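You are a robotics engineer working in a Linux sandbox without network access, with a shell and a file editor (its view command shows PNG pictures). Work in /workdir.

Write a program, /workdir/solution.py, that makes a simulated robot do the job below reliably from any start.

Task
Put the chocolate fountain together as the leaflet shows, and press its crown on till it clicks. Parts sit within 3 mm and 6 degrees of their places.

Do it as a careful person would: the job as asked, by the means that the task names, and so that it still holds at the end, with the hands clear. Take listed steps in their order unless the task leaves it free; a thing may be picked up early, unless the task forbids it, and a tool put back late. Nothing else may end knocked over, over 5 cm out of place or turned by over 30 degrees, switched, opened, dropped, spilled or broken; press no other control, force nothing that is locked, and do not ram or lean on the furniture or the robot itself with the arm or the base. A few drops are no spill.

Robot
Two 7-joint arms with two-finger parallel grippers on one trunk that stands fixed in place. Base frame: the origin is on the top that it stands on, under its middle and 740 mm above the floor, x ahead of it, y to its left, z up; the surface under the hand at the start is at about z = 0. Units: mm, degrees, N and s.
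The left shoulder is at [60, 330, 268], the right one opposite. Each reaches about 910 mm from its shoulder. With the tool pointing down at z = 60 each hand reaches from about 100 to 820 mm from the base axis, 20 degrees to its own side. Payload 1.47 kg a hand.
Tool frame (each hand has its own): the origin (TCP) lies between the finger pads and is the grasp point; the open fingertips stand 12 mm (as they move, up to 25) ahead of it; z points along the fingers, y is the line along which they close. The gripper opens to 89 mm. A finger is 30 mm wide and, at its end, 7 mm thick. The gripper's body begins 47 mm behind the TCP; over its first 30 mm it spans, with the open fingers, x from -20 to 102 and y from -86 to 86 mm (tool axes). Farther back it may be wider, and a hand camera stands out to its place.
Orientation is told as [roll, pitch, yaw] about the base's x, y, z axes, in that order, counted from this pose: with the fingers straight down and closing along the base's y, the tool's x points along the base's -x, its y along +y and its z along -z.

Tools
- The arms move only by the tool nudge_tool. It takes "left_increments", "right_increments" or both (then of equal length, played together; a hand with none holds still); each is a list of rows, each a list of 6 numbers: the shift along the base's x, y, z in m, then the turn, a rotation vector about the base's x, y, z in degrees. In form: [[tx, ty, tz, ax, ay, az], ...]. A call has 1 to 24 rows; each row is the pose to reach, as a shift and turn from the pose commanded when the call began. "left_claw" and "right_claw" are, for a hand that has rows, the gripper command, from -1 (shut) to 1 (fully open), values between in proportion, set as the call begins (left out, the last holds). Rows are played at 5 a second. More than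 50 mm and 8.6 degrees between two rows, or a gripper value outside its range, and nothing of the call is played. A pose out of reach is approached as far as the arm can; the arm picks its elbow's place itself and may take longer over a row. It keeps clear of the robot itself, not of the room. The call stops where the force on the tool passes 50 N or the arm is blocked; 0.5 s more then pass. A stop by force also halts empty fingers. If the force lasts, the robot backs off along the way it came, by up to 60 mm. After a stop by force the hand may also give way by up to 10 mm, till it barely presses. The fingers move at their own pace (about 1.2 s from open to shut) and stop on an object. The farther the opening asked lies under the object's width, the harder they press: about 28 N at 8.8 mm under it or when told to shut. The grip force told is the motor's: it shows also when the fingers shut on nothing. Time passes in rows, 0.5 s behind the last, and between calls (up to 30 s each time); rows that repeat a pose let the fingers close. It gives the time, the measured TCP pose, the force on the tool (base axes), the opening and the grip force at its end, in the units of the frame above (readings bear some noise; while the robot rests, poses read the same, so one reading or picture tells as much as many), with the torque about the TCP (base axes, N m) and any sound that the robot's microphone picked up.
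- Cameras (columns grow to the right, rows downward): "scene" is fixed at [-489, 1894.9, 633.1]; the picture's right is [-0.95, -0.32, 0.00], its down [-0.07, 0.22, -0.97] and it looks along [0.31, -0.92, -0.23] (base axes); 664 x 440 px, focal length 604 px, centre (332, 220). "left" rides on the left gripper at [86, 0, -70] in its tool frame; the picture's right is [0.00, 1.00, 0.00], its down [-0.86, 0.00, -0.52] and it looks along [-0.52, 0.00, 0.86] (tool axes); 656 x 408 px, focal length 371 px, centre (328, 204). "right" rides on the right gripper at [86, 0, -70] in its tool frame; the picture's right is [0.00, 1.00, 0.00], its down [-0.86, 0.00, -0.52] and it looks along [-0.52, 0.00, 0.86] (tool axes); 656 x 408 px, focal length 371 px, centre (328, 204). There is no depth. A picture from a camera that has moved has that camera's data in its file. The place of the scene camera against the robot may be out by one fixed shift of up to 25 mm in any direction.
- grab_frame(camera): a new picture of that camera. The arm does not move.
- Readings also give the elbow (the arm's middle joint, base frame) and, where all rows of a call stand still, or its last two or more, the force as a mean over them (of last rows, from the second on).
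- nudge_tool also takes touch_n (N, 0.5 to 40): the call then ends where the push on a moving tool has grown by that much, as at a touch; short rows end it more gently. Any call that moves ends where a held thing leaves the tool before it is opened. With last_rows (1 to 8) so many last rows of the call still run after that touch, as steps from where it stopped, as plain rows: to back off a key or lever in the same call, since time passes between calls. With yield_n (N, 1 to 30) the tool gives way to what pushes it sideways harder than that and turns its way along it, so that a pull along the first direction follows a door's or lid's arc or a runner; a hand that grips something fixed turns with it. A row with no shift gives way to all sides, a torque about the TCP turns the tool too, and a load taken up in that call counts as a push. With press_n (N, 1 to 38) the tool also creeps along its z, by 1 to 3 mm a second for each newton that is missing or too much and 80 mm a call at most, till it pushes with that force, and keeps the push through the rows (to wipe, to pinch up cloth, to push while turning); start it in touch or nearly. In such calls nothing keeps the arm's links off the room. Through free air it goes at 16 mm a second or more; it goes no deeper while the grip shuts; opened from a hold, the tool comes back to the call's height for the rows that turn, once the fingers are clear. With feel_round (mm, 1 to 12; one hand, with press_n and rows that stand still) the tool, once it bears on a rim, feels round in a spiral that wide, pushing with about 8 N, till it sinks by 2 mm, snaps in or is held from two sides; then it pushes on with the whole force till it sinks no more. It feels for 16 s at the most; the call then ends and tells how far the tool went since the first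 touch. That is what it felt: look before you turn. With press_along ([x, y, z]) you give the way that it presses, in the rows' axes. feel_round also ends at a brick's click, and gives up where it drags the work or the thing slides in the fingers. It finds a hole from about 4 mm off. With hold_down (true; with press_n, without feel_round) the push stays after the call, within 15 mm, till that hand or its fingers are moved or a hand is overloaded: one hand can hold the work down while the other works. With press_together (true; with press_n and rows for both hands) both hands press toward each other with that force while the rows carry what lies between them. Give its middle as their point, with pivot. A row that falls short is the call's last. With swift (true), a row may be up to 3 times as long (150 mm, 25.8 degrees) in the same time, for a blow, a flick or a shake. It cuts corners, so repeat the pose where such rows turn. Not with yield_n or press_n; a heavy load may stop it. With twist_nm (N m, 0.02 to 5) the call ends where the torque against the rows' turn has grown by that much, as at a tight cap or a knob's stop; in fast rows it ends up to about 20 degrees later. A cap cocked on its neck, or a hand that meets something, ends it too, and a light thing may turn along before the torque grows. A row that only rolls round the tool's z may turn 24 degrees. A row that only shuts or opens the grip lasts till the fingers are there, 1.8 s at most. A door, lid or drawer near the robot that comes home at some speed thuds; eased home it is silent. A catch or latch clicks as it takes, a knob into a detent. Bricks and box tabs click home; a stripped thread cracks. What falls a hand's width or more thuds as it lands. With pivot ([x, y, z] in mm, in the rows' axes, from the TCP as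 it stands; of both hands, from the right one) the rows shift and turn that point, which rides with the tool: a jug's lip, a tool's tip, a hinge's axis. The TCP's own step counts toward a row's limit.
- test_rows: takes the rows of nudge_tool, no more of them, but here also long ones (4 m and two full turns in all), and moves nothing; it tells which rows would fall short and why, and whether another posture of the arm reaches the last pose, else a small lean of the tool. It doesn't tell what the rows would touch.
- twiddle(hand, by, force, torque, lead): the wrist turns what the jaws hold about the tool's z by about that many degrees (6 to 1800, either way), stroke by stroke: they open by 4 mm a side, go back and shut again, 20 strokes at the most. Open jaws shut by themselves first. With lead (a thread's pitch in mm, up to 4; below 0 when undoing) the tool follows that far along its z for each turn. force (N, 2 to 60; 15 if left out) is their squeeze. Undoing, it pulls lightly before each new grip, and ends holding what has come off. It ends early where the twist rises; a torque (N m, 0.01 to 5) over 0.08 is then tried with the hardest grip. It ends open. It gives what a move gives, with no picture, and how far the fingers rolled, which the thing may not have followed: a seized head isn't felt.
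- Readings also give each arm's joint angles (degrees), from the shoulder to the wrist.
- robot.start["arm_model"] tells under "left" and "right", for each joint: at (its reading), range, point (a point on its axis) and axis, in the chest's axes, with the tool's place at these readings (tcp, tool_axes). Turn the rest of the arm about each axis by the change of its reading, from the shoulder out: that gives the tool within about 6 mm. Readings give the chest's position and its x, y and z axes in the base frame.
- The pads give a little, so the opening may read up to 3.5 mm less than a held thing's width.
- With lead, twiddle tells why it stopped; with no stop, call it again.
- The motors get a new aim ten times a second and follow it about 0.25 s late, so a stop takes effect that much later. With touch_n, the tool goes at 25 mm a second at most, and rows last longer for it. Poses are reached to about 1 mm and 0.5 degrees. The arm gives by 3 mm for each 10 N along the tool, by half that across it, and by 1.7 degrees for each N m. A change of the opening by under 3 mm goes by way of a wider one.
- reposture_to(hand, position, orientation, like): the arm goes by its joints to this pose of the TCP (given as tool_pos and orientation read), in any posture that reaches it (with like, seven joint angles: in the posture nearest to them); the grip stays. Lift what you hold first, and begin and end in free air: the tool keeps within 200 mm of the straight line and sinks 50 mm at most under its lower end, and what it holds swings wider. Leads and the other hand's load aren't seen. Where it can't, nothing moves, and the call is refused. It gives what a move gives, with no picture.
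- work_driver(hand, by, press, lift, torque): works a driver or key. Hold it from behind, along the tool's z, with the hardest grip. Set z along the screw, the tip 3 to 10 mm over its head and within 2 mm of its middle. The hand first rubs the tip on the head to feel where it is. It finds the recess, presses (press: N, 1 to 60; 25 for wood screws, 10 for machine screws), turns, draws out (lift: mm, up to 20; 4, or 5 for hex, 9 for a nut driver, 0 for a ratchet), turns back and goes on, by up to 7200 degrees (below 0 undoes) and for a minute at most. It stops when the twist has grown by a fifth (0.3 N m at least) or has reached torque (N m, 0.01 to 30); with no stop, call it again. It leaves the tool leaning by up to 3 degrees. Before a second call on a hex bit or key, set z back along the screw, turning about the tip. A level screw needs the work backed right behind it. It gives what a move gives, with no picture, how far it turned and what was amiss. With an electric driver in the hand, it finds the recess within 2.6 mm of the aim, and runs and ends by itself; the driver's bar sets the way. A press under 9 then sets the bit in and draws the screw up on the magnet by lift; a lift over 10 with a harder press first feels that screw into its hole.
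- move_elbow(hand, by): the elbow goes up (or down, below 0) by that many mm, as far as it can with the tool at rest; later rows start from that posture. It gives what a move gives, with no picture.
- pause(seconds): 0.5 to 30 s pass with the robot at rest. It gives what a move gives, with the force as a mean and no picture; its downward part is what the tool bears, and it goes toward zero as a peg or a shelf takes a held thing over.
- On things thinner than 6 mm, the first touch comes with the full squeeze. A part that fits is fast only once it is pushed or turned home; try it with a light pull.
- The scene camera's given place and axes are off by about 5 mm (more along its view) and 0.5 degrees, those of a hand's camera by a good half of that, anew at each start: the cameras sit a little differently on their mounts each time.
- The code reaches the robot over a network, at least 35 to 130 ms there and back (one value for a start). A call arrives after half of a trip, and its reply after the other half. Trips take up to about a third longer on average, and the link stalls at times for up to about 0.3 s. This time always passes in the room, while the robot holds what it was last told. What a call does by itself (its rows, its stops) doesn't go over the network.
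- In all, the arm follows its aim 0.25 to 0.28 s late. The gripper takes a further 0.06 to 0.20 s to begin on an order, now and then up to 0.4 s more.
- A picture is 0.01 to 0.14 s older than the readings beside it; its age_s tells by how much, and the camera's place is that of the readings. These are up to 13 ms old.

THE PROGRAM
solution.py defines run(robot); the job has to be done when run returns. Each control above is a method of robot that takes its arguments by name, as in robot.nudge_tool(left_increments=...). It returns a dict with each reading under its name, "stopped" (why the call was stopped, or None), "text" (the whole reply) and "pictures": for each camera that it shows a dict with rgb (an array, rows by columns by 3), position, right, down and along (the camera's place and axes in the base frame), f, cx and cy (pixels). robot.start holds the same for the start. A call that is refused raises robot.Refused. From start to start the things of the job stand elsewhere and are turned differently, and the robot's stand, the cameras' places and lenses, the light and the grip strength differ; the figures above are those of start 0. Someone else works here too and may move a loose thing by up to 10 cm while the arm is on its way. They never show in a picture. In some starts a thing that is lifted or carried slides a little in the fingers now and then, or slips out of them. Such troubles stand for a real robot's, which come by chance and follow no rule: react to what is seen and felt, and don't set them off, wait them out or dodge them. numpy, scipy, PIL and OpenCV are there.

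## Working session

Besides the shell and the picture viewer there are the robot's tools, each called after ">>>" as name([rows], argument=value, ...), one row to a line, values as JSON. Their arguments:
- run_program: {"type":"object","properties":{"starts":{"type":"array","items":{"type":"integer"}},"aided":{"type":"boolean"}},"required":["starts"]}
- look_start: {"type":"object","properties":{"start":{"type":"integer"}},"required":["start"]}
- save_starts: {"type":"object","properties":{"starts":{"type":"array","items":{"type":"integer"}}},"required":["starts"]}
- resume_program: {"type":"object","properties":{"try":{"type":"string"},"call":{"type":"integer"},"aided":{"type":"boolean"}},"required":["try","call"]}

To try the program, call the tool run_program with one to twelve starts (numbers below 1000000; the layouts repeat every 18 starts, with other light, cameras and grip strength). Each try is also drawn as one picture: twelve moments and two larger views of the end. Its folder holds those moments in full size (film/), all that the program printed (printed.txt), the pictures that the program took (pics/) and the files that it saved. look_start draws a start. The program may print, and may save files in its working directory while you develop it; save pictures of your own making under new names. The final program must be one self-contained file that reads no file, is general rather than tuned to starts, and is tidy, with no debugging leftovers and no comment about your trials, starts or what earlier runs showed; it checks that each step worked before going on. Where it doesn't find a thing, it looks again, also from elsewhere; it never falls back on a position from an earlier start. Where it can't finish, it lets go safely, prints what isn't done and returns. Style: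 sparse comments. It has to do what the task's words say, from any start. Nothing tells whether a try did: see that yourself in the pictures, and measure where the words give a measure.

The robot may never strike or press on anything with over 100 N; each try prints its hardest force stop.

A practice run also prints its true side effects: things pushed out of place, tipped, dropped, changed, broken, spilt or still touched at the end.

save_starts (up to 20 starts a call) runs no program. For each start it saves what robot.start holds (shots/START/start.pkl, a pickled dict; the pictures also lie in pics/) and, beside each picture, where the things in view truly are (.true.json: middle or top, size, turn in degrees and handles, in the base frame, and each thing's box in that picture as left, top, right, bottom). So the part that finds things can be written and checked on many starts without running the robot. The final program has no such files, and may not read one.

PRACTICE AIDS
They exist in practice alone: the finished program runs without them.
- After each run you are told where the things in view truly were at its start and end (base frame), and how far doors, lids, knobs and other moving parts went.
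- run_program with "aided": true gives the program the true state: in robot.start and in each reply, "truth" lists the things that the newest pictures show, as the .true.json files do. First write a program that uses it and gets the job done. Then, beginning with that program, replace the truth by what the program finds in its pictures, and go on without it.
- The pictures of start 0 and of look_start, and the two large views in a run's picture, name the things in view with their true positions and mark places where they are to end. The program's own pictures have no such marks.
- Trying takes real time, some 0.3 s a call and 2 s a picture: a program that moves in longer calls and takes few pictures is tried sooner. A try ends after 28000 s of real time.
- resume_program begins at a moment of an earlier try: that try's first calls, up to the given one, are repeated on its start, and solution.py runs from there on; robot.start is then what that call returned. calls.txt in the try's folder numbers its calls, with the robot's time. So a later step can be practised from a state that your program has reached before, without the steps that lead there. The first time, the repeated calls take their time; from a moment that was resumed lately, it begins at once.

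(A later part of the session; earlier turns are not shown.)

```bash
cd /workdir; cat dev/p2_plan.py; cat dev/x_bot.py
```

```text
# ---------------------------------------------------------------- planning

# Room to keep from: the bench, the side wall, the back of the bench, the parts, the rest of
# the robot, and the arm itself.
MARGINS = np.array([4.0, 10.0, 4.0, 8.0, 16.0, 14.0])
COMFORT = np.array([15.0, 40.0, 45.0, 30.0, 50.0, 45.0])


def apart(a, ra, b, rb):
    """Smallest gap between the spheres a (postures, balls, 3) and b (..., balls, 3)."""
    square = ((a ** 2).sum(-1)[..., None] + (b ** 2).sum(-1)[..., None, :]
              - 2 * a @ np.swapaxes(b, -1, -2))
    return (np.sqrt(np.maximum(square, 0)) - ra[:, None] - rb).min((1, 2))


class Space:
    """What one arm has to keep clear of. Drums are upright cylinders: x, y, r, top."""

    def __init__(self, arm, on_tool, drums, others, wall, back):
        self.arm, self.on_tool = arm, on_tool
        self.drums = np.array(list(drums) + [[0, 0, 0, -999]], float)
        self.others = np.vstack([others, MAST])
        self.wall, self.back = wall, back

    def gaps(self, q):
        q = np.atleast_2d(q)
        if len(q) > 400:
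            return np.vstack([self.gaps(q[i:i + 400]) for i in range(0, len(q), 400)])
        every, radii = self.arm.balls(q, self.on_tool)
        link = np.r_[LINK_OF_BALL, np.full(len(self.on_tool), 7)]
        c, r = every[:, link > 0], radii[link > 0]
        x, y, z = np.moveaxis(c, -1, 0)
        # The leaflet leans back from the line x = back; the window is behind it.
        slope = ((self.back + 0.45 * z - x) * 0.91, self.back + 170 - x)
        side = np.hypot(x[..., None] - self.drums[:, 0], y[..., None] - self.drums[:, 1])
        side, above = side - self.drums[:, 2], z[..., None] - self.drums[:, 3]
        drums = np.where((side > 0) & (above > 0), np.hypot(side, above), np.maximum(side, above))

        def own(far, near):
            return apart(every[:, far], radii[far], every[:, near], radii[near])

        itself = np.minimum.reduce([own(link >= 6, link <= 3), own(link >= 4, link <= 1),
                                    own(link == 7, link == 4)])
        return np.c_[(z - r).min(1), (y - r).min(1) - self.wall, (np.minimum(*slope) - r).min(1),
                     (drums.min(2) - r).min(1),
                     apart(c, r, self.others[:, :3], self.others[:, 3]), itself]

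    def cost(self, q):
        """How awkward postures are; infinite where they are not clear."""
        q = np.atleast_2d(q)
        gaps, slack = self.gaps(q), self.arm.slack(q)
        tight = np.maximum(COMFORT - gaps, 0) / (COMFORT - MARGINS)
        elbow = self.arm.balls(q, self.on_tool[:0])[0][:, LINK_OF_BALL == 3, 2].mean(1)
        cost = (tight ** 2).sum(1) * 3 + (np.maximum(35 - slack, 0) / 20) ** 2
        cost += (np.maximum(520 - elbow, 0) / 220) ** 2 + (q[:, 4] / 140) ** 2
        return np.where((gaps >= MARGINS).all(1) & (slack > 8), cost, np.inf)

    def route(self, a, b, rng, most_tilt=180.0):
        """Postures that lead from a to b in clear straight joint moves, or None."""
        ends = self.gaps([a, b])
        axes = self.arm.tool([a, b])[1]
        upright = axes[0].T @ UP

        def clear(p, q):
            n = int(np.abs(q - p).max() / 2.5) + 2
            way = np.linspace(p, q, n)
            place, facing = self.arm.tool(way)
            chord = np.linspace(place[0], place[-1], n)
            if (np.linalg.norm(place - chord, axis=1).max() > 160
                    or place[:, 2].min() < min(place[0, 2], place[-1, 2]) - 35
                    or (facing @ upright)[:, 2].min() < np.cos(np.radians(most_tilt)) - 1e-9):
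                return False
            # Close to an end, no more room is asked for than there is at that end.
            need = np.minimum.reduce([
                np.tile(MARGINS + 8, (n, 1)),
                ends[0] - 2 + 0.25 * np.maximum(np.abs(way - a).max(1, keepdims=True) - 15, 0),
                ends[1] - 2 + 0.25 * np.maximum(np.abs(way - b).max(1, keepdims=True) - 15, 0)])
            return all((self.gaps(way[s]) >= need[s]).all() for s in (np.s_[2::5], np.s_[:]))

        if clear(a, b):
            return [b]
        vias = []
        for q in (a, b):
            place, facing = self.arm.tool(q)
            for shift in itertools.product((0, -70), (0, -70, 70), (60, 140)):
                vias.append(self.arm.follow(q, place[0] + shift, facing[0], 2)[0, -1])
        vias = np.array(vias)
        for spread, count in ((12, 120), (25, 200), (45, 400)):
            ends_of = np.vstack([a, vias[:12]]), np.vstack([b, vias[12:]])
            share = rng.random((count, 1))
            more = (ends_of[0][rng.integers(0, 13, count)] * share
                    + ends_of[1][rng.integers(0, 13, count)] * (1 - share))
            vias = np.vstack([vias, more + rng.normal(0, spread, more.shape)])
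            good = vias[self.arm.slack(vias) > 6]
            good = good[(self.gaps(good) > MARGINS + 10).all(1)]
            good = good[(self.arm.tool(good)[1] @ upright)[:, 2] >= np.cos(np.radians(most_tilt))]
            good = good[np.argsort(np.linalg.norm(good - a, axis=1)
                                   + np.linalg.norm(good - b, axis=1))][:spread * 3]
            from_a, to_b = [], []
            for via in good:
                first, second = clear(a, via), clear(via, b)
                if first and second:
                    return [via, b]
                from_a += [via] * first
                to_b += [via] * second
            pairs = sorted(itertools.product(from_a, to_b), key=lambda p: np.abs(p[0] - p[1]).max())
            for p, q in pairs[:spread * 2]:
                if clear(p, q):
                    return [p, q, b]
        return None

import pickle,time
CAM=np.array([86,0,-70.]); ALONG=np.array([-0.5176,0,0.8556])
class Bot:
    def __init__(s,robot):
        s.r=robot; s.last=robot.start; s.truth={}; s.upd(robot.start)
        s.arm={h:Arm(h,robot.start) for h in HANDS}; s.rng=np.random.default_rng(0)
        s.aim={h:s.pose(h) for h in HANDS}; s.n=0; s.skip=set()
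    def tr(s,o):
        for x in o.get('truth') or []: s.truth[x['name']]=x
    def upd(s,o):
        s.last=o; s.tr(o); return o
    def pose(s,h): return np.array(s.last[h+'_tool_pos'],float),Rotation.from_euler('xyz',s.last[h+'_orientation'],degrees=True).as_matrix()@TOOL_DOWN
    def q(s,h): return np.array(s.last[h+'_joint angles'],float)
    def space(s,h,extra=None):
        o=HANDS[h=='left']; c,r=s.arm[o].balls(s.q(o),hand_balls(89))
        dr=[[*t['centre'][:2],t['size'][0]/2,t['foot_top_z'][1]] for n,t in s.truth.items() if 'size' in t and t['size'][0]<200 and n not in s.skip]
        wall=s.truth['tier tray']['centre'][1]-335 if 'tier tray' in s.truth else -500
        back=s.truth['fountain leaflet']['centre'][0]-105 if 'fountain leaflet' in s.truth else 460
        hb=hand_balls(s.last[h+'_finger_gap'])
        return Space(s.arm[h],hb if extra is None else np.vstack([hb,extra]),dr,np.c_[c[0],r],wall,back)
    def goto(s,h,poses,extra=None):
        t0=time.time()
        sp=s.space(h,extra); Q=np.vstack([s.arm[h].postures(p,R) for p,R in poses])
        if not len(Q): print('no ik'); return False
        c=sp.cost(Q)+np.abs(Q-s.q(h)).max(1)/100
        for i in np.argsort(c)[:4]:
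            if not np.isfinite(c[i]): break
            way=sp.route(s.q(h),Q[i],s.rng)
            if way is None: print('no route'); continue
            try:
                for q in way:
                    p,R=s.arm[h].tool(q); t1=s.last['time'];dq=np.abs(q-s.q(h)).max()
                    o=s.upd(s.r.reposture_to(hand=h,position=p[0].tolist(),orientation=Rotation.from_matrix(R[0]@TOOL_DOWN).as_euler('xyz',degrees=True).tolist(),like=q.tolist()))
                    s.aim[h]=(p[0],R[0])
                    print('repost',h,p[0].round(1),'err',(s.pose(h)[0]-p[0]).round(1),'q',q.round(0),'dq',np.abs(s.q(h)-q).max().round(1),'moved',dq.round(0),'dt',round(o['time']-t1,1),'gaps',sp.gaps(q)[0].round(0),o['stopped'])
                return True
            except s.r.Refused as e: print('refused',e,q.round(0),sp.gaps(q)[0].round(0))
        print('goto failed'); return False
    def look(s,h,target,dist,yaws,leans):
        poses=[]
        for y in yaws:
            for l in leans:
                R=attitude(y,l); poses.append((np.array(target,float)-R@(ALONG*dist+CAM),R))
        return s.goto(h,poses)
    def line(s,h,p=None,R=None,claw=None,step=30,astep=8,hold=2,**kw):
        p0,Ra=s.aim[h]
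        p=p0 if p is None else np.array(p,float); R=Ra if R is None else R
        d=p-p0; rv=to_vector(R@Ra.T)
        n=max(1,int(np.ceil(max(np.linalg.norm(d)/step,np.linalg.norm(rv)/astep))))
        rows=[list(d*k/n/1000)+list(rv*k/n) for k in range(1,n+1)]
        rows+=[rows[-1]]*hold
        a={h+'_increments':[[float(v) for v in r] for r in rows]}
        if claw is not None: a[h+'_claw']=claw
        o=s.upd(s.r.nudge_tool(**a,**kw))
        s.aim[h]=s.pose(h) if o['stopped'] or kw.get('press_n') else (p,R)
        print('line',h,np.round(p,1),'->',o[h+'_tool_pos'],o[h+'_orientation'],'F',o[h+'_ft_force'],'T',o[h+'_wrist_torque'],'gap',o[h+'_finger_gap'],o[h+'_grasp_force'],'stop',o['stopped'],'t',o['time'],'|',' | '.join(o['text'].split('chest axes')[1].split('\n')[1:]))
        return o
    def pic(s,c,name=None):
        o=s.r.grab_frame(camera=c); s.tr(o)
        p=o['pictures'][c]; s.n+=1
        pickle.dump(dict(p,cam=c,truth=dict(s.truth),read={k:v for k,v in s.last.items() if k not in('pictures','truth')}),open('%03d_%s.pkl'%(s.n,name),'wb'))
        return p
    def C(s,n): return np.array([v for k,v in s.truth.items() if n in k and 'tray' not in k][0]['centre'])
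```

```bash
cd /workdir; cat dev/p3_vis.py; cat dev/vt.py; cat dev/t3.py
```

```text
# ------------------------------------------------------------------- parts

class Shape:
    """A solid of revolution: its section as (r, z) corners, and the rims that show as edges."""

    CELL = 0.25

    def __init__(self, section, rims, flight=None):
        self.section = np.array(section, float)
        self.rims = np.array(rims, float)
        self.flight = flight
        self.radius, self.height = self.section.max(0)
        solid = np.zeros((int(self.height / self.CELL) + 20, int(self.radius / self.CELL) + 20), "u1")
        cv2.fillPoly(solid, [np.round(self.section / self.CELL).astype("i4") + [0, 8]], 1)
        self.solid = cv2.erode(solid, np.ones((3, 3), "u1")).astype(bool)

    def hides(self, points, eye, skip=0.0):
        """Which points this body hides from the eye, all in its own frame."""
        ray = unit(eye - points)
        middle = ((UP * self.height / 2 - points) * ray).sum(1)
        size = np.hypot(self.radius, self.height / 2)
        run = middle[:, None] + np.arange(-size, size, 1.0)
        at = points[:, None] + run[..., None] * ray[:, None]
        col = (np.hypot(at[..., 0], at[..., 1]) / self.CELL + 0.5).astype(int)
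        row = (at[..., 2] / self.CELL + 8.5).astype(int)
        rows, cols = self.solid.shape
        inside = self.solid[np.clip(row, 0, rows - 1), np.minimum(col, cols - 1)]
        return (inside & (run > skip)).any(1)

    def edges(self, eye, spacing):
        """Points and tangents of the edges that the eye sees, in the body's frame."""
        points, tangents = [], []
        for r, z in self.rims:
            a = np.linspace(0, 2 * np.pi, max(12, int(2 * np.pi * r / spacing)), endpoint=False)
            points.append(np.c_[r * np.cos(a), r * np.sin(a), np.full(len(a), z)])
            tangents.append(np.c_[-np.sin(a), np.cos(a), 0 * a])
        for p, q in zip(self.section[:-1], self.section[1:]):
            (dr, dz), length = q - p, np.linalg.norm(q - p)
            if dz < 3 or length < 6:
                continue
            r, z = np.linspace(p, q, max(2, int(length / spacing)) + 2)[1:-1].T
            graze = (r[0] + dr / dz * (eye[2] - z[0])) / max(np.hypot(*eye[:2]), 1e-6)
            if abs(graze) < 0.9:
                for a in np.arctan2(eye[1], eye[0]) + np.arccos(graze) * np.array([1, -1]):
                    points.append(np.c_[r * np.cos(a), r * np.sin(a), z])
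                    tangents.append(np.tile([dr * np.cos(a), dr * np.sin(a), dz], (len(r), 1)))
        if self.flight:
            r, pitch, low, high = self.flight
            z = np.arange(low, high, spacing * pitch / (2 * np.pi * r))
            a = 2 * np.pi * (z - high) / pitch
            points.append(np.c_[r * np.cos(a), r * np.sin(a), z])
            tangents.append(np.c_[-np.sin(a), np.cos(a), np.full(len(z), pitch / (2 * np.pi * r))])
        points, tangents = np.vstack(points), unit(np.vstack(tangents))
        seen = ~self.hides(points, eye, 0.8)
        if self.flight:
            seen &= ~self.flight_hides(points, eye)
        return points[seen], tangents[seen]

    def flight_hides(self, points, eye):
        r, pitch, low, high = self.flight
        at = points[:, None] + np.arange(2, 120, 0.7)[:, None] * unit(eye - points)[:, None]
        over = wrap(at[..., 2] - high - np.arctan2(at[..., 1], at[..., 0]) * pitch / (2 * np.pi), pitch)
        return ((np.abs(over) < 1) & (np.hypot(at[..., 0], at[..., 1]) < r - 0.6)
                & (at[..., 2] > low) & (at[..., 2] < high)).any(1)


def tier_shape(radius, bore, knee, *creases):
    collar = bore + 3.3
    return Shape([(radius - 2, 0), (radius, 0), knee, (collar, 23), (collar, 38), (bore, 38),
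                  (bore, 16), (knee[0] - 3, knee[1] - 3)],
                 [(radius, 0), (collar - 0.2, 37.6), (bore, 38), (bore, 16), *creases])


SHAPES = {
    "base": Shape([(0, 0), (70, 0), (72, 4), (72, 28), (69, 44), (62, 56), (9, 56), (9, 72.5),
                   (7.5, 74), (4, 74), (4, 90), (0, 90)], [(62, 56), (70, 0), (9, 56), (7.5, 74)]),
    "basin": Shape([(9.5, 0), (60, 0), (76, 12), (86, 37), (84, 37), (74, 13), (59, 3), (13, 3),
                    (13, 18), (9.5, 18)], [(86, 36.7), (12.6, 17.5), (9.5, 18)]),
    "auger": Shape([(0, 0), (10, 0), (10, 18), (4.9, 18), (4.9, 146), (0, 146)],
                   [(4.7, 145.5), (10, 18), (10, 0)], flight=(12, 18, 22, 126)),
    "column": Shape([(14, 0), (26, 0), (26, 46), (23, 46), (23, 78), (20, 78), (20, 110), (17, 110),
                     (17, 146), (14, 146)],
                    [(16.7, 146), (13.8, 146), (20, 109), (23, 77), (26, 45), (26, 0)]),
    "large tier": tier_shape(64, 23.5, (55, 14)),
    "medium tier": tier_shape(52, 20.5, (44, 15)),
    "small tier": tier_shape(41, 17.5, (34.8, 16), (34.8, 16)),
    "crown": Shape([(17.5, 0), (21, 0), (21, 18), (27, 28), (26, 28), (13.3, 18), (13.3, 14),
                    (17.5, 14)], [(27, 27.6), (13.3, 14), (21, 0)]),
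}


class Body:
    """A part somewhere: the middle of its foot, and its axes."""

    def __init__(self, name, place, axes=None):
        self.name, self.shape = name, SHAPES[name]
        self.place = np.array(place, float)
        self.axes = np.eye(3) if axes is None else axes

    def local(self, points):
        return (points - self.place) @ self.axes

    def moved(self, shift=0.0, spin=(0, 0, 0)):
        return Body(self.name, self.place + shift, from_vector(spin) @ self.axes)

    @property
    def tilt(self):
        return np.degrees(np.arccos(np.clip(self.axes[2, 2], -1, 1)))


# ------------------------------------------------------------------ seeing

def sample(image, uv):
    flat = uv.reshape(-1, 2).astype("f4")
    grid = np.resize(flat, (len(flat) // 1024 + 1, 1024, 2))
    out = cv2.remap(image, grid, None, cv2.INTER_LINEAR)
    return out.reshape(-1, *image.shape[2:])[:len(flat)].reshape(uv.shape[:-1] + image.shape[2:])


class Shot:
    """A picture. The mount is that camera's correction: a shift and a turn in its own axes."""

    def __init__(self, picture, mount, robot_balls):
        self.rgb = np.asarray(picture["rgb"])
        self.told_place = np.array(picture["position"], float)
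        self.told_axes = Rotation.from_matrix(
            np.array([picture["right"], picture["down"], picture["along"]]).T).as_matrix()
        self.focal, self.centre = picture["f"], np.array([picture["cx"], picture["cy"]]) - 0.5
        self.mount, self.robot_balls = mount, robot_balls
        self.tone = cv2.GaussianBlur(np.log(self.rgb.astype("f4") + 25), None, 0.7)
        gx, gy = (cv2.Sobel(self.tone, cv2.CV_32F, *d) / 8 for d in ((1, 0), (0, 1)))
        xx, yy, xy = (gx * gx).mean(2), (gy * gy).mean(2), (gx * gy).mean(2)
        self.grain = max(np.sqrt(np.median(xx + yy)), 0.004)
        # Edge directions as doubled angles, about one long on a clear edge.
        self.field = np.dstack([xx - yy, 2 * xy]) / (xx + yy + (2.5 * self.grain) ** 2)[..., None]
        self.field = self.field.astype("f4")

    def camera(self, mount=None):
        mount = self.mount if mount is None else mount
        return (self.told_place + self.told_axes @ mount[:3],
                self.told_axes @ from_vector(mount[3:]))

    def project(self, points, mount=None):
        eye, axes = self.camera(mount)
        p = (points - eye) @ axes
        return self.centre + self.focal * p[..., :2] / np.maximum(p[..., 2:], 1e-3)

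    def shows(self, points):
        """Which points lie in the picture and are not behind the robot."""
        eye = self.camera()[0]
        uv = self.project(points)
        seen = ((uv > 3) & (uv < np.array(self.rgb.shape[1::-1]) - 4)).all(-1)
        offset, radius = self.robot_balls[:, :3] - eye, self.robot_balls[:, 3]
        room = (offset ** 2).sum(1) - radius ** 2
        near = (room > 0) & (offset @ self.told_axes[:, 2] > 20)
        ray = points[seen] - eye
        along = unit(ray) @ offset[near].T
        seen[seen] = ~((along > np.sqrt(room[near]))
                       & (along < np.linalg.norm(ray, axis=1)[:, None] + radius[near])).any(1)
        return seen

    def scale(self, point):
        """Millimetres per pixel at a point."""
        return np.linalg.norm(point - self.told_place) / self.focal

    def outline(self, body, others=(), pixels=4.0):
        """The body's visible edge points in its own frame, and their normals in the picture."""
        eye = self.camera()[0]
        spacing = pixels * self.scale(body.place + body.axes[:, 2] * body.shape.height / 2)
        points, tangents = body.shape.edges(body.local(eye), spacing)
        world = body.place + points @ body.axes.T
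        seen = self.shows(world)
        for other in others:
            ray, middle = unit(world - eye), other.place + other.axes[:, 2] * other.shape.height / 2
            near = seen & (np.linalg.norm(np.cross(ray, middle - eye), axis=1)
                           < np.hypot(other.shape.radius, other.shape.height / 2))
            if other.name != body.name and near.any():
                seen[near] = ~other.shape.hides(other.local(world[near]), other.local(eye))
        along = unit(self.project(world + tangents @ body.axes.T * 0.2) - self.project(world))
        return points[seen], along[seen, ::-1] * [-1, 1]

    def agreement(self, uv, normals):
        """How well edges at these pixels run as the normals say, from -1 to 1."""
        doubled = np.stack([normals[:, 0] ** 2 - normals[:, 1] ** 2, 2 * normals.prod(1)], -1)
        return (sample(self.field, uv) * doubled).sum(-1)

    def trace(self, uv, normals, reach):
        """Offsets along the normals to the nearest good edges, and the edges' weights."""
        offsets = np.arange(-reach - 1, reach + 1.01, 0.5)
        line = uv[:, None] + offsets[:, None] * normals[:, None]
        along = normals[:, None, ::-1] * [-1, 1]
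        tone = sum(sample(self.tone, line + k * along) for k in (-1.5, 0, 1.5)) / 3
        step = np.sqrt(((tone[:, 2:] - tone[:, :-2]) ** 2).mean(2))
        peak = (step[:, 1:-1] >= step[:, 2:]) & (step[:, 1:-1] >= step[:, :-2])
        merit = peak * np.sqrt(step[:, 1:-1]) * np.exp(-(offsets[2:-2] / reach) ** 2)
        best, rows = merit.argmax(1), np.arange(len(uv))
        a, b, c = (step[rows, best + k] for k in range(3))
        offset = offsets[best + 2] + 0.25 * (a - c) / np.minimum(a - 2 * b + c, -1e-9)
        fitting = np.maximum(self.agreement(uv + offset[:, None] * normals, normals), 0)
        return offset, (merit.max(1) > 0) * fitting


def search(shots, body, others=(), reach=10.0, step=1.0):
    """The body shifted level to where its edges agree best with the pictures."""
    line = np.arange(-reach, reach + step / 2, step)
    shifts = np.array([(x, y, 0) for x in line for y in line])
    total = np.zeros(len(shifts))
    for shot in shots:
        points, normals = shot.outline(body, others, 5.0)
        if len(points):
            uv = shot.project(body.place + points @ body.axes.T + shifts[:, None])
            total += shot.agreement(uv, normals).sum(1)
    return body.moved(shifts[total.argmax()])


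class Tracing:
    """The edges of one body as found in one picture."""

    def __init__(self, shot, body, others, reach):
        self.shot = shot
        self.points, self.normals = shot.outline(body, others)
        uv = shot.project(body.place + self.points @ body.axes.T)
        offset, self.weights = (shot.trace(uv, self.normals, reach) if len(uv)
                                else (np.zeros(0), np.zeros(0)))
        self.found = (uv * self.normals).sum(1) + offset

    def misses(self, body, mount=None):
        uv = self.shot.project(body.place + self.points @ body.axes.T, mount)
        return (uv * self.normals).sum(1) - self.found

    def support(self, body):
        return (self.weights * np.exp(-(self.misses(body) / 1.2) ** 2)).sum()


def solve(misses, weights, x, spread, width):
    """Robust least squares for a nearly linear problem; spread is the prior on each unknown."""
    miss = misses(x)
    slope = np.stack([(misses(x + 0.05 * e) - miss) / 0.05 for e in np.eye(len(x))], 1)
    # Neighbouring edge points err alike, so each counts as if it were two pixels unsure.
    prior, step = 4.0 / np.square(spread), np.zeros(len(x))
    for k in np.geomspace(3, 1, 10):
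        w = weights / (1 + ((miss + slope @ step) / (k * width)) ** 2)
        step = -np.linalg.solve(slope.T @ (slope * w[:, None]) + np.diag(prior),
                                slope.T @ (w * miss) + prior * x)
    return x + step


LEVEL = np.eye(6)[:2]


def fit(shots, body, others=(), freedom=LEVEL, pivot=0.0, reaches=(3.0, 2.0, 1.5)):
    """Fits a body to pictures. Each row of freedom is a shift (mm) and turn (degrees) about the
    point pivot mm up its axis. Returns the body, the share of its edges found and their count."""
    def shifted(x):
        twist = x @ freedom
        lever = body.axes[:, 2] * pivot
        return body.moved(twist[:3] + lever - from_vector(twist[3:]) @ lever, twist[3:])

    x = np.zeros(len(freedom))
    for reach in reaches:
        tracings = [Tracing(shot, shifted(x), others, reach) for shot in shots]
        count = sum(len(t.points) for t in tracings)
        if count < 12:
            return body, 0.0, count
        x = solve(lambda v: np.concatenate([t.misses(shifted(v)) for t in tracings]),
                  np.concatenate([t.weights for t in tracings]), x, np.full(len(x), 10.0), reach / 3)
    return shifted(x), sum(t.support(shifted(x)) for t in tracings) / count, count
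import pickle,glob,sys,time,json,os
for _f in ('p1_kin','p2_plan','p3_vis'): exec(open(f'/workdir/dev/{_f}.py').read())
np.set_printoptions(precision=2,suppress=True,linewidth=170)
ST=pickle.load(open('/workdir/shots/0/start.pkl','rb')); ARMS={h:Arm(h,ST) for h in HANDS}
def rballs(rd):
    out=[MAST]
    for h in HANDS:
        c,r=ARMS[h].balls(np.array(rd[h+'_joint angles']),hand_balls(rd[h+'_finger_gap'])); out.append(np.c_[c[0],r])
    return np.vstack(out)
def bodies(truth):
    B={}
    for n in SHAPES:
        for k,t in truth.items():
            if n in k and 'tray' not in k: B[n]=Body(n,[*t['centre'][:2],t['foot_top_z'][0]],turn(2,t['yaw']))
    return B
def load(f,mounts):
    p=pickle.load(open(f,'rb')); s=Shot(p,mounts[p['cam']],rballs(p['read'])); s.p=p; s.f=os.path.basename(f); return s
def draw(s,Bs,sc=2,crop=None):
    im=cv2.resize(np.ascontiguousarray(s.rgb[...,::-1]),None,fx=sc,fy=sc,interpolation=cv2.INTER_CUBIC)
    for b in Bs:
        t=Tracing(s,b,Bs,2.0)
        uv=s.project(b.place+t.points@b.axes.T)
        for (u,v),w,m in zip(uv,t.weights,t.misses(b)):
            cv2.circle(im,(int(((u+.5)*sc-.5)*16),int(((v+.5)*sc-.5)*16)),14,(0,255,0) if w>.4 and abs(m)<1 else (0,0,255),-1,cv2.LINE_AA,4)
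    im=im[::-1,::-1]
    if crop: im=im[int((204-crop)*sc):int((204+crop)*sc),int((328-crop)*sc):int((328+crop)*sc)]
    return np.ascontiguousarray(im)
def sheet(ims,cols,out='/workdir/pics/b.png'):
    ims=list(ims)
    while len(ims)%cols: ims.append(ims[0]*0)
    cv2.imwrite(out,np.vstack([np.hstack(ims[i:i+cols]) for i in range(0,len(ims),cols)]))
exec(open('dev/vt.py').read())
M={h:np.zeros(6) for h in HANDS}
S=[load(f,M) for f in sorted(glob.glob('runs/006_start10/0*.pkl'))[8:49]]
B=bodies(S[0].p['truth']);B0=dict(B)
B['auger']=B['auger'].moved(0,(0,0,-55))
names=list(B)
def unpack(x): 
    return {h:x[6*i:6*i+6] for i,h in enumerate(HANDS)},{n:B[n].moved([*x[13+2*i:15+2*i],0],(0,0,x[12]*10 if n=='auger' else 0)) for i,n in enumerate(names)}
for it,reach in enumerate((7,5,4,3,2,1.5)):
    T=[(n,Tracing(s,B[n],B.values(),reach)) for s in S for n in names if s.shows((B[n].place+[0,0,20])[None]).all() and s.scale(B[n].place)<1.1]
    def res(x):
        m,b=unpack(x)
        return np.concatenate([t.misses(b[n],m[t.shot.p['cam']]) for n,t in T])
    x=solve(res,np.concatenate([t.weights for n,t in T]),np.r_[M['left'],M['right'],np.zeros(1+2*len(names))],np.r_[[3,3,3,.5,.5,.5]*2,np.full(17,10.)],reach/3)
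    m,b=unpack(x);B.update(b)
    for h in HANDS: M[h][:]=m[h]
    print(M,sum(t.support(B[n]) for n,t in T)/sum(len(t.points) for n,t in T))
for n in B: print(n,B[n].place-B0[n].place)
print(to_vector(B['auger'].axes@B0['auger'].axes.T))
pickle.dump((M,{n:(b.place,b.axes) for n,b in B.items()}),open('dev/cal6.pkl','wb'))
T=[(n,Tracing(s,B[n],B.values(),2.5)) for s in S for n in names if s.shows((B[n].place+[0,0,20])[None]).all() and s.scale(B[n].place)<.9]
for n in names:
    rows=[]
    for m,t in T:
        if m!=n: continue
        b=B[n];P=t.points;r=np.hypot(P[:,0],P[:,1]);f=lambda P:(t.shot.project(b.place+P@b.axes.T)*t.normals).sum(1)
        rows.append(np.c_[r,P[:,2],t.misses(b),t.weights,(f(P+.1*P*[1,1,0]/r[:,None])-f(P))*10,(f(P+[0,0,.1])-f(P))*10])
    D=np.vstack(rows);used=np.zeros(len(D),bool)
    for r,z in b.shape.rims:
        k=(abs(D[:,0]-r)<1e-3)&(abs(D[:,1]-z)<1e-3);used|=k;d=D[k]
        x=solve(lambda v:d[:,2]+d[:,4:6]@v,d[:,3],np.zeros(2),np.array([3,3.]),.6)
        print(n,(float(r),float(z)),'->',x+[r,z],'n',len(d),'sup',round((d[:,3]*np.exp(-((d[:,2]+d[:,4:6]@x)/1.2)**2)).mean(),2))
    sec=b.shape.section
    for p,q in zip(sec[:-1],sec[1:]):
        k=~used&(D[:,1]>p[1])&(D[:,1]<q[1])&(abs(D[:,0]-np.interp(D[:,1],[p[1],q[1]],[p[0],q[0]]))<.01);used|=k;d=D[k]
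        if len(d)>5:
            x=solve(lambda v:d[:,2]+d[:,4:5]@v,d[:,3],np.zeros(1),np.array([3.]),.6)
            print('   side',p,q,'dr',x,'n',len(d),'sup',round((d[:,3]*np.exp(-((d[:,2]+d[:,4:5]@x)/1.2)**2)).mean(),2))
    d=D[~used]
    if len(d)>5: print('   rest',solve(lambda v:d[:,2]+d[:,4:6]@v,d[:,3],np.zeros(2),np.array([3,3.]),.6),len(d))
ims=[]
for s in S:
    n=[k for k in B if s.f[4:-4] in k][0]
    b,q,c=fit([s],B[n],B.values());print(s.f,(b.place-B[n].place)[:2],round(q,2),end=' | ')
    if int(s.f[:3]) in (9,13,18,22,25,27,31,36,37,41,42,46): ims.append(draw(s,[B[n]],1.6,150))
sheet(ims,4)
```

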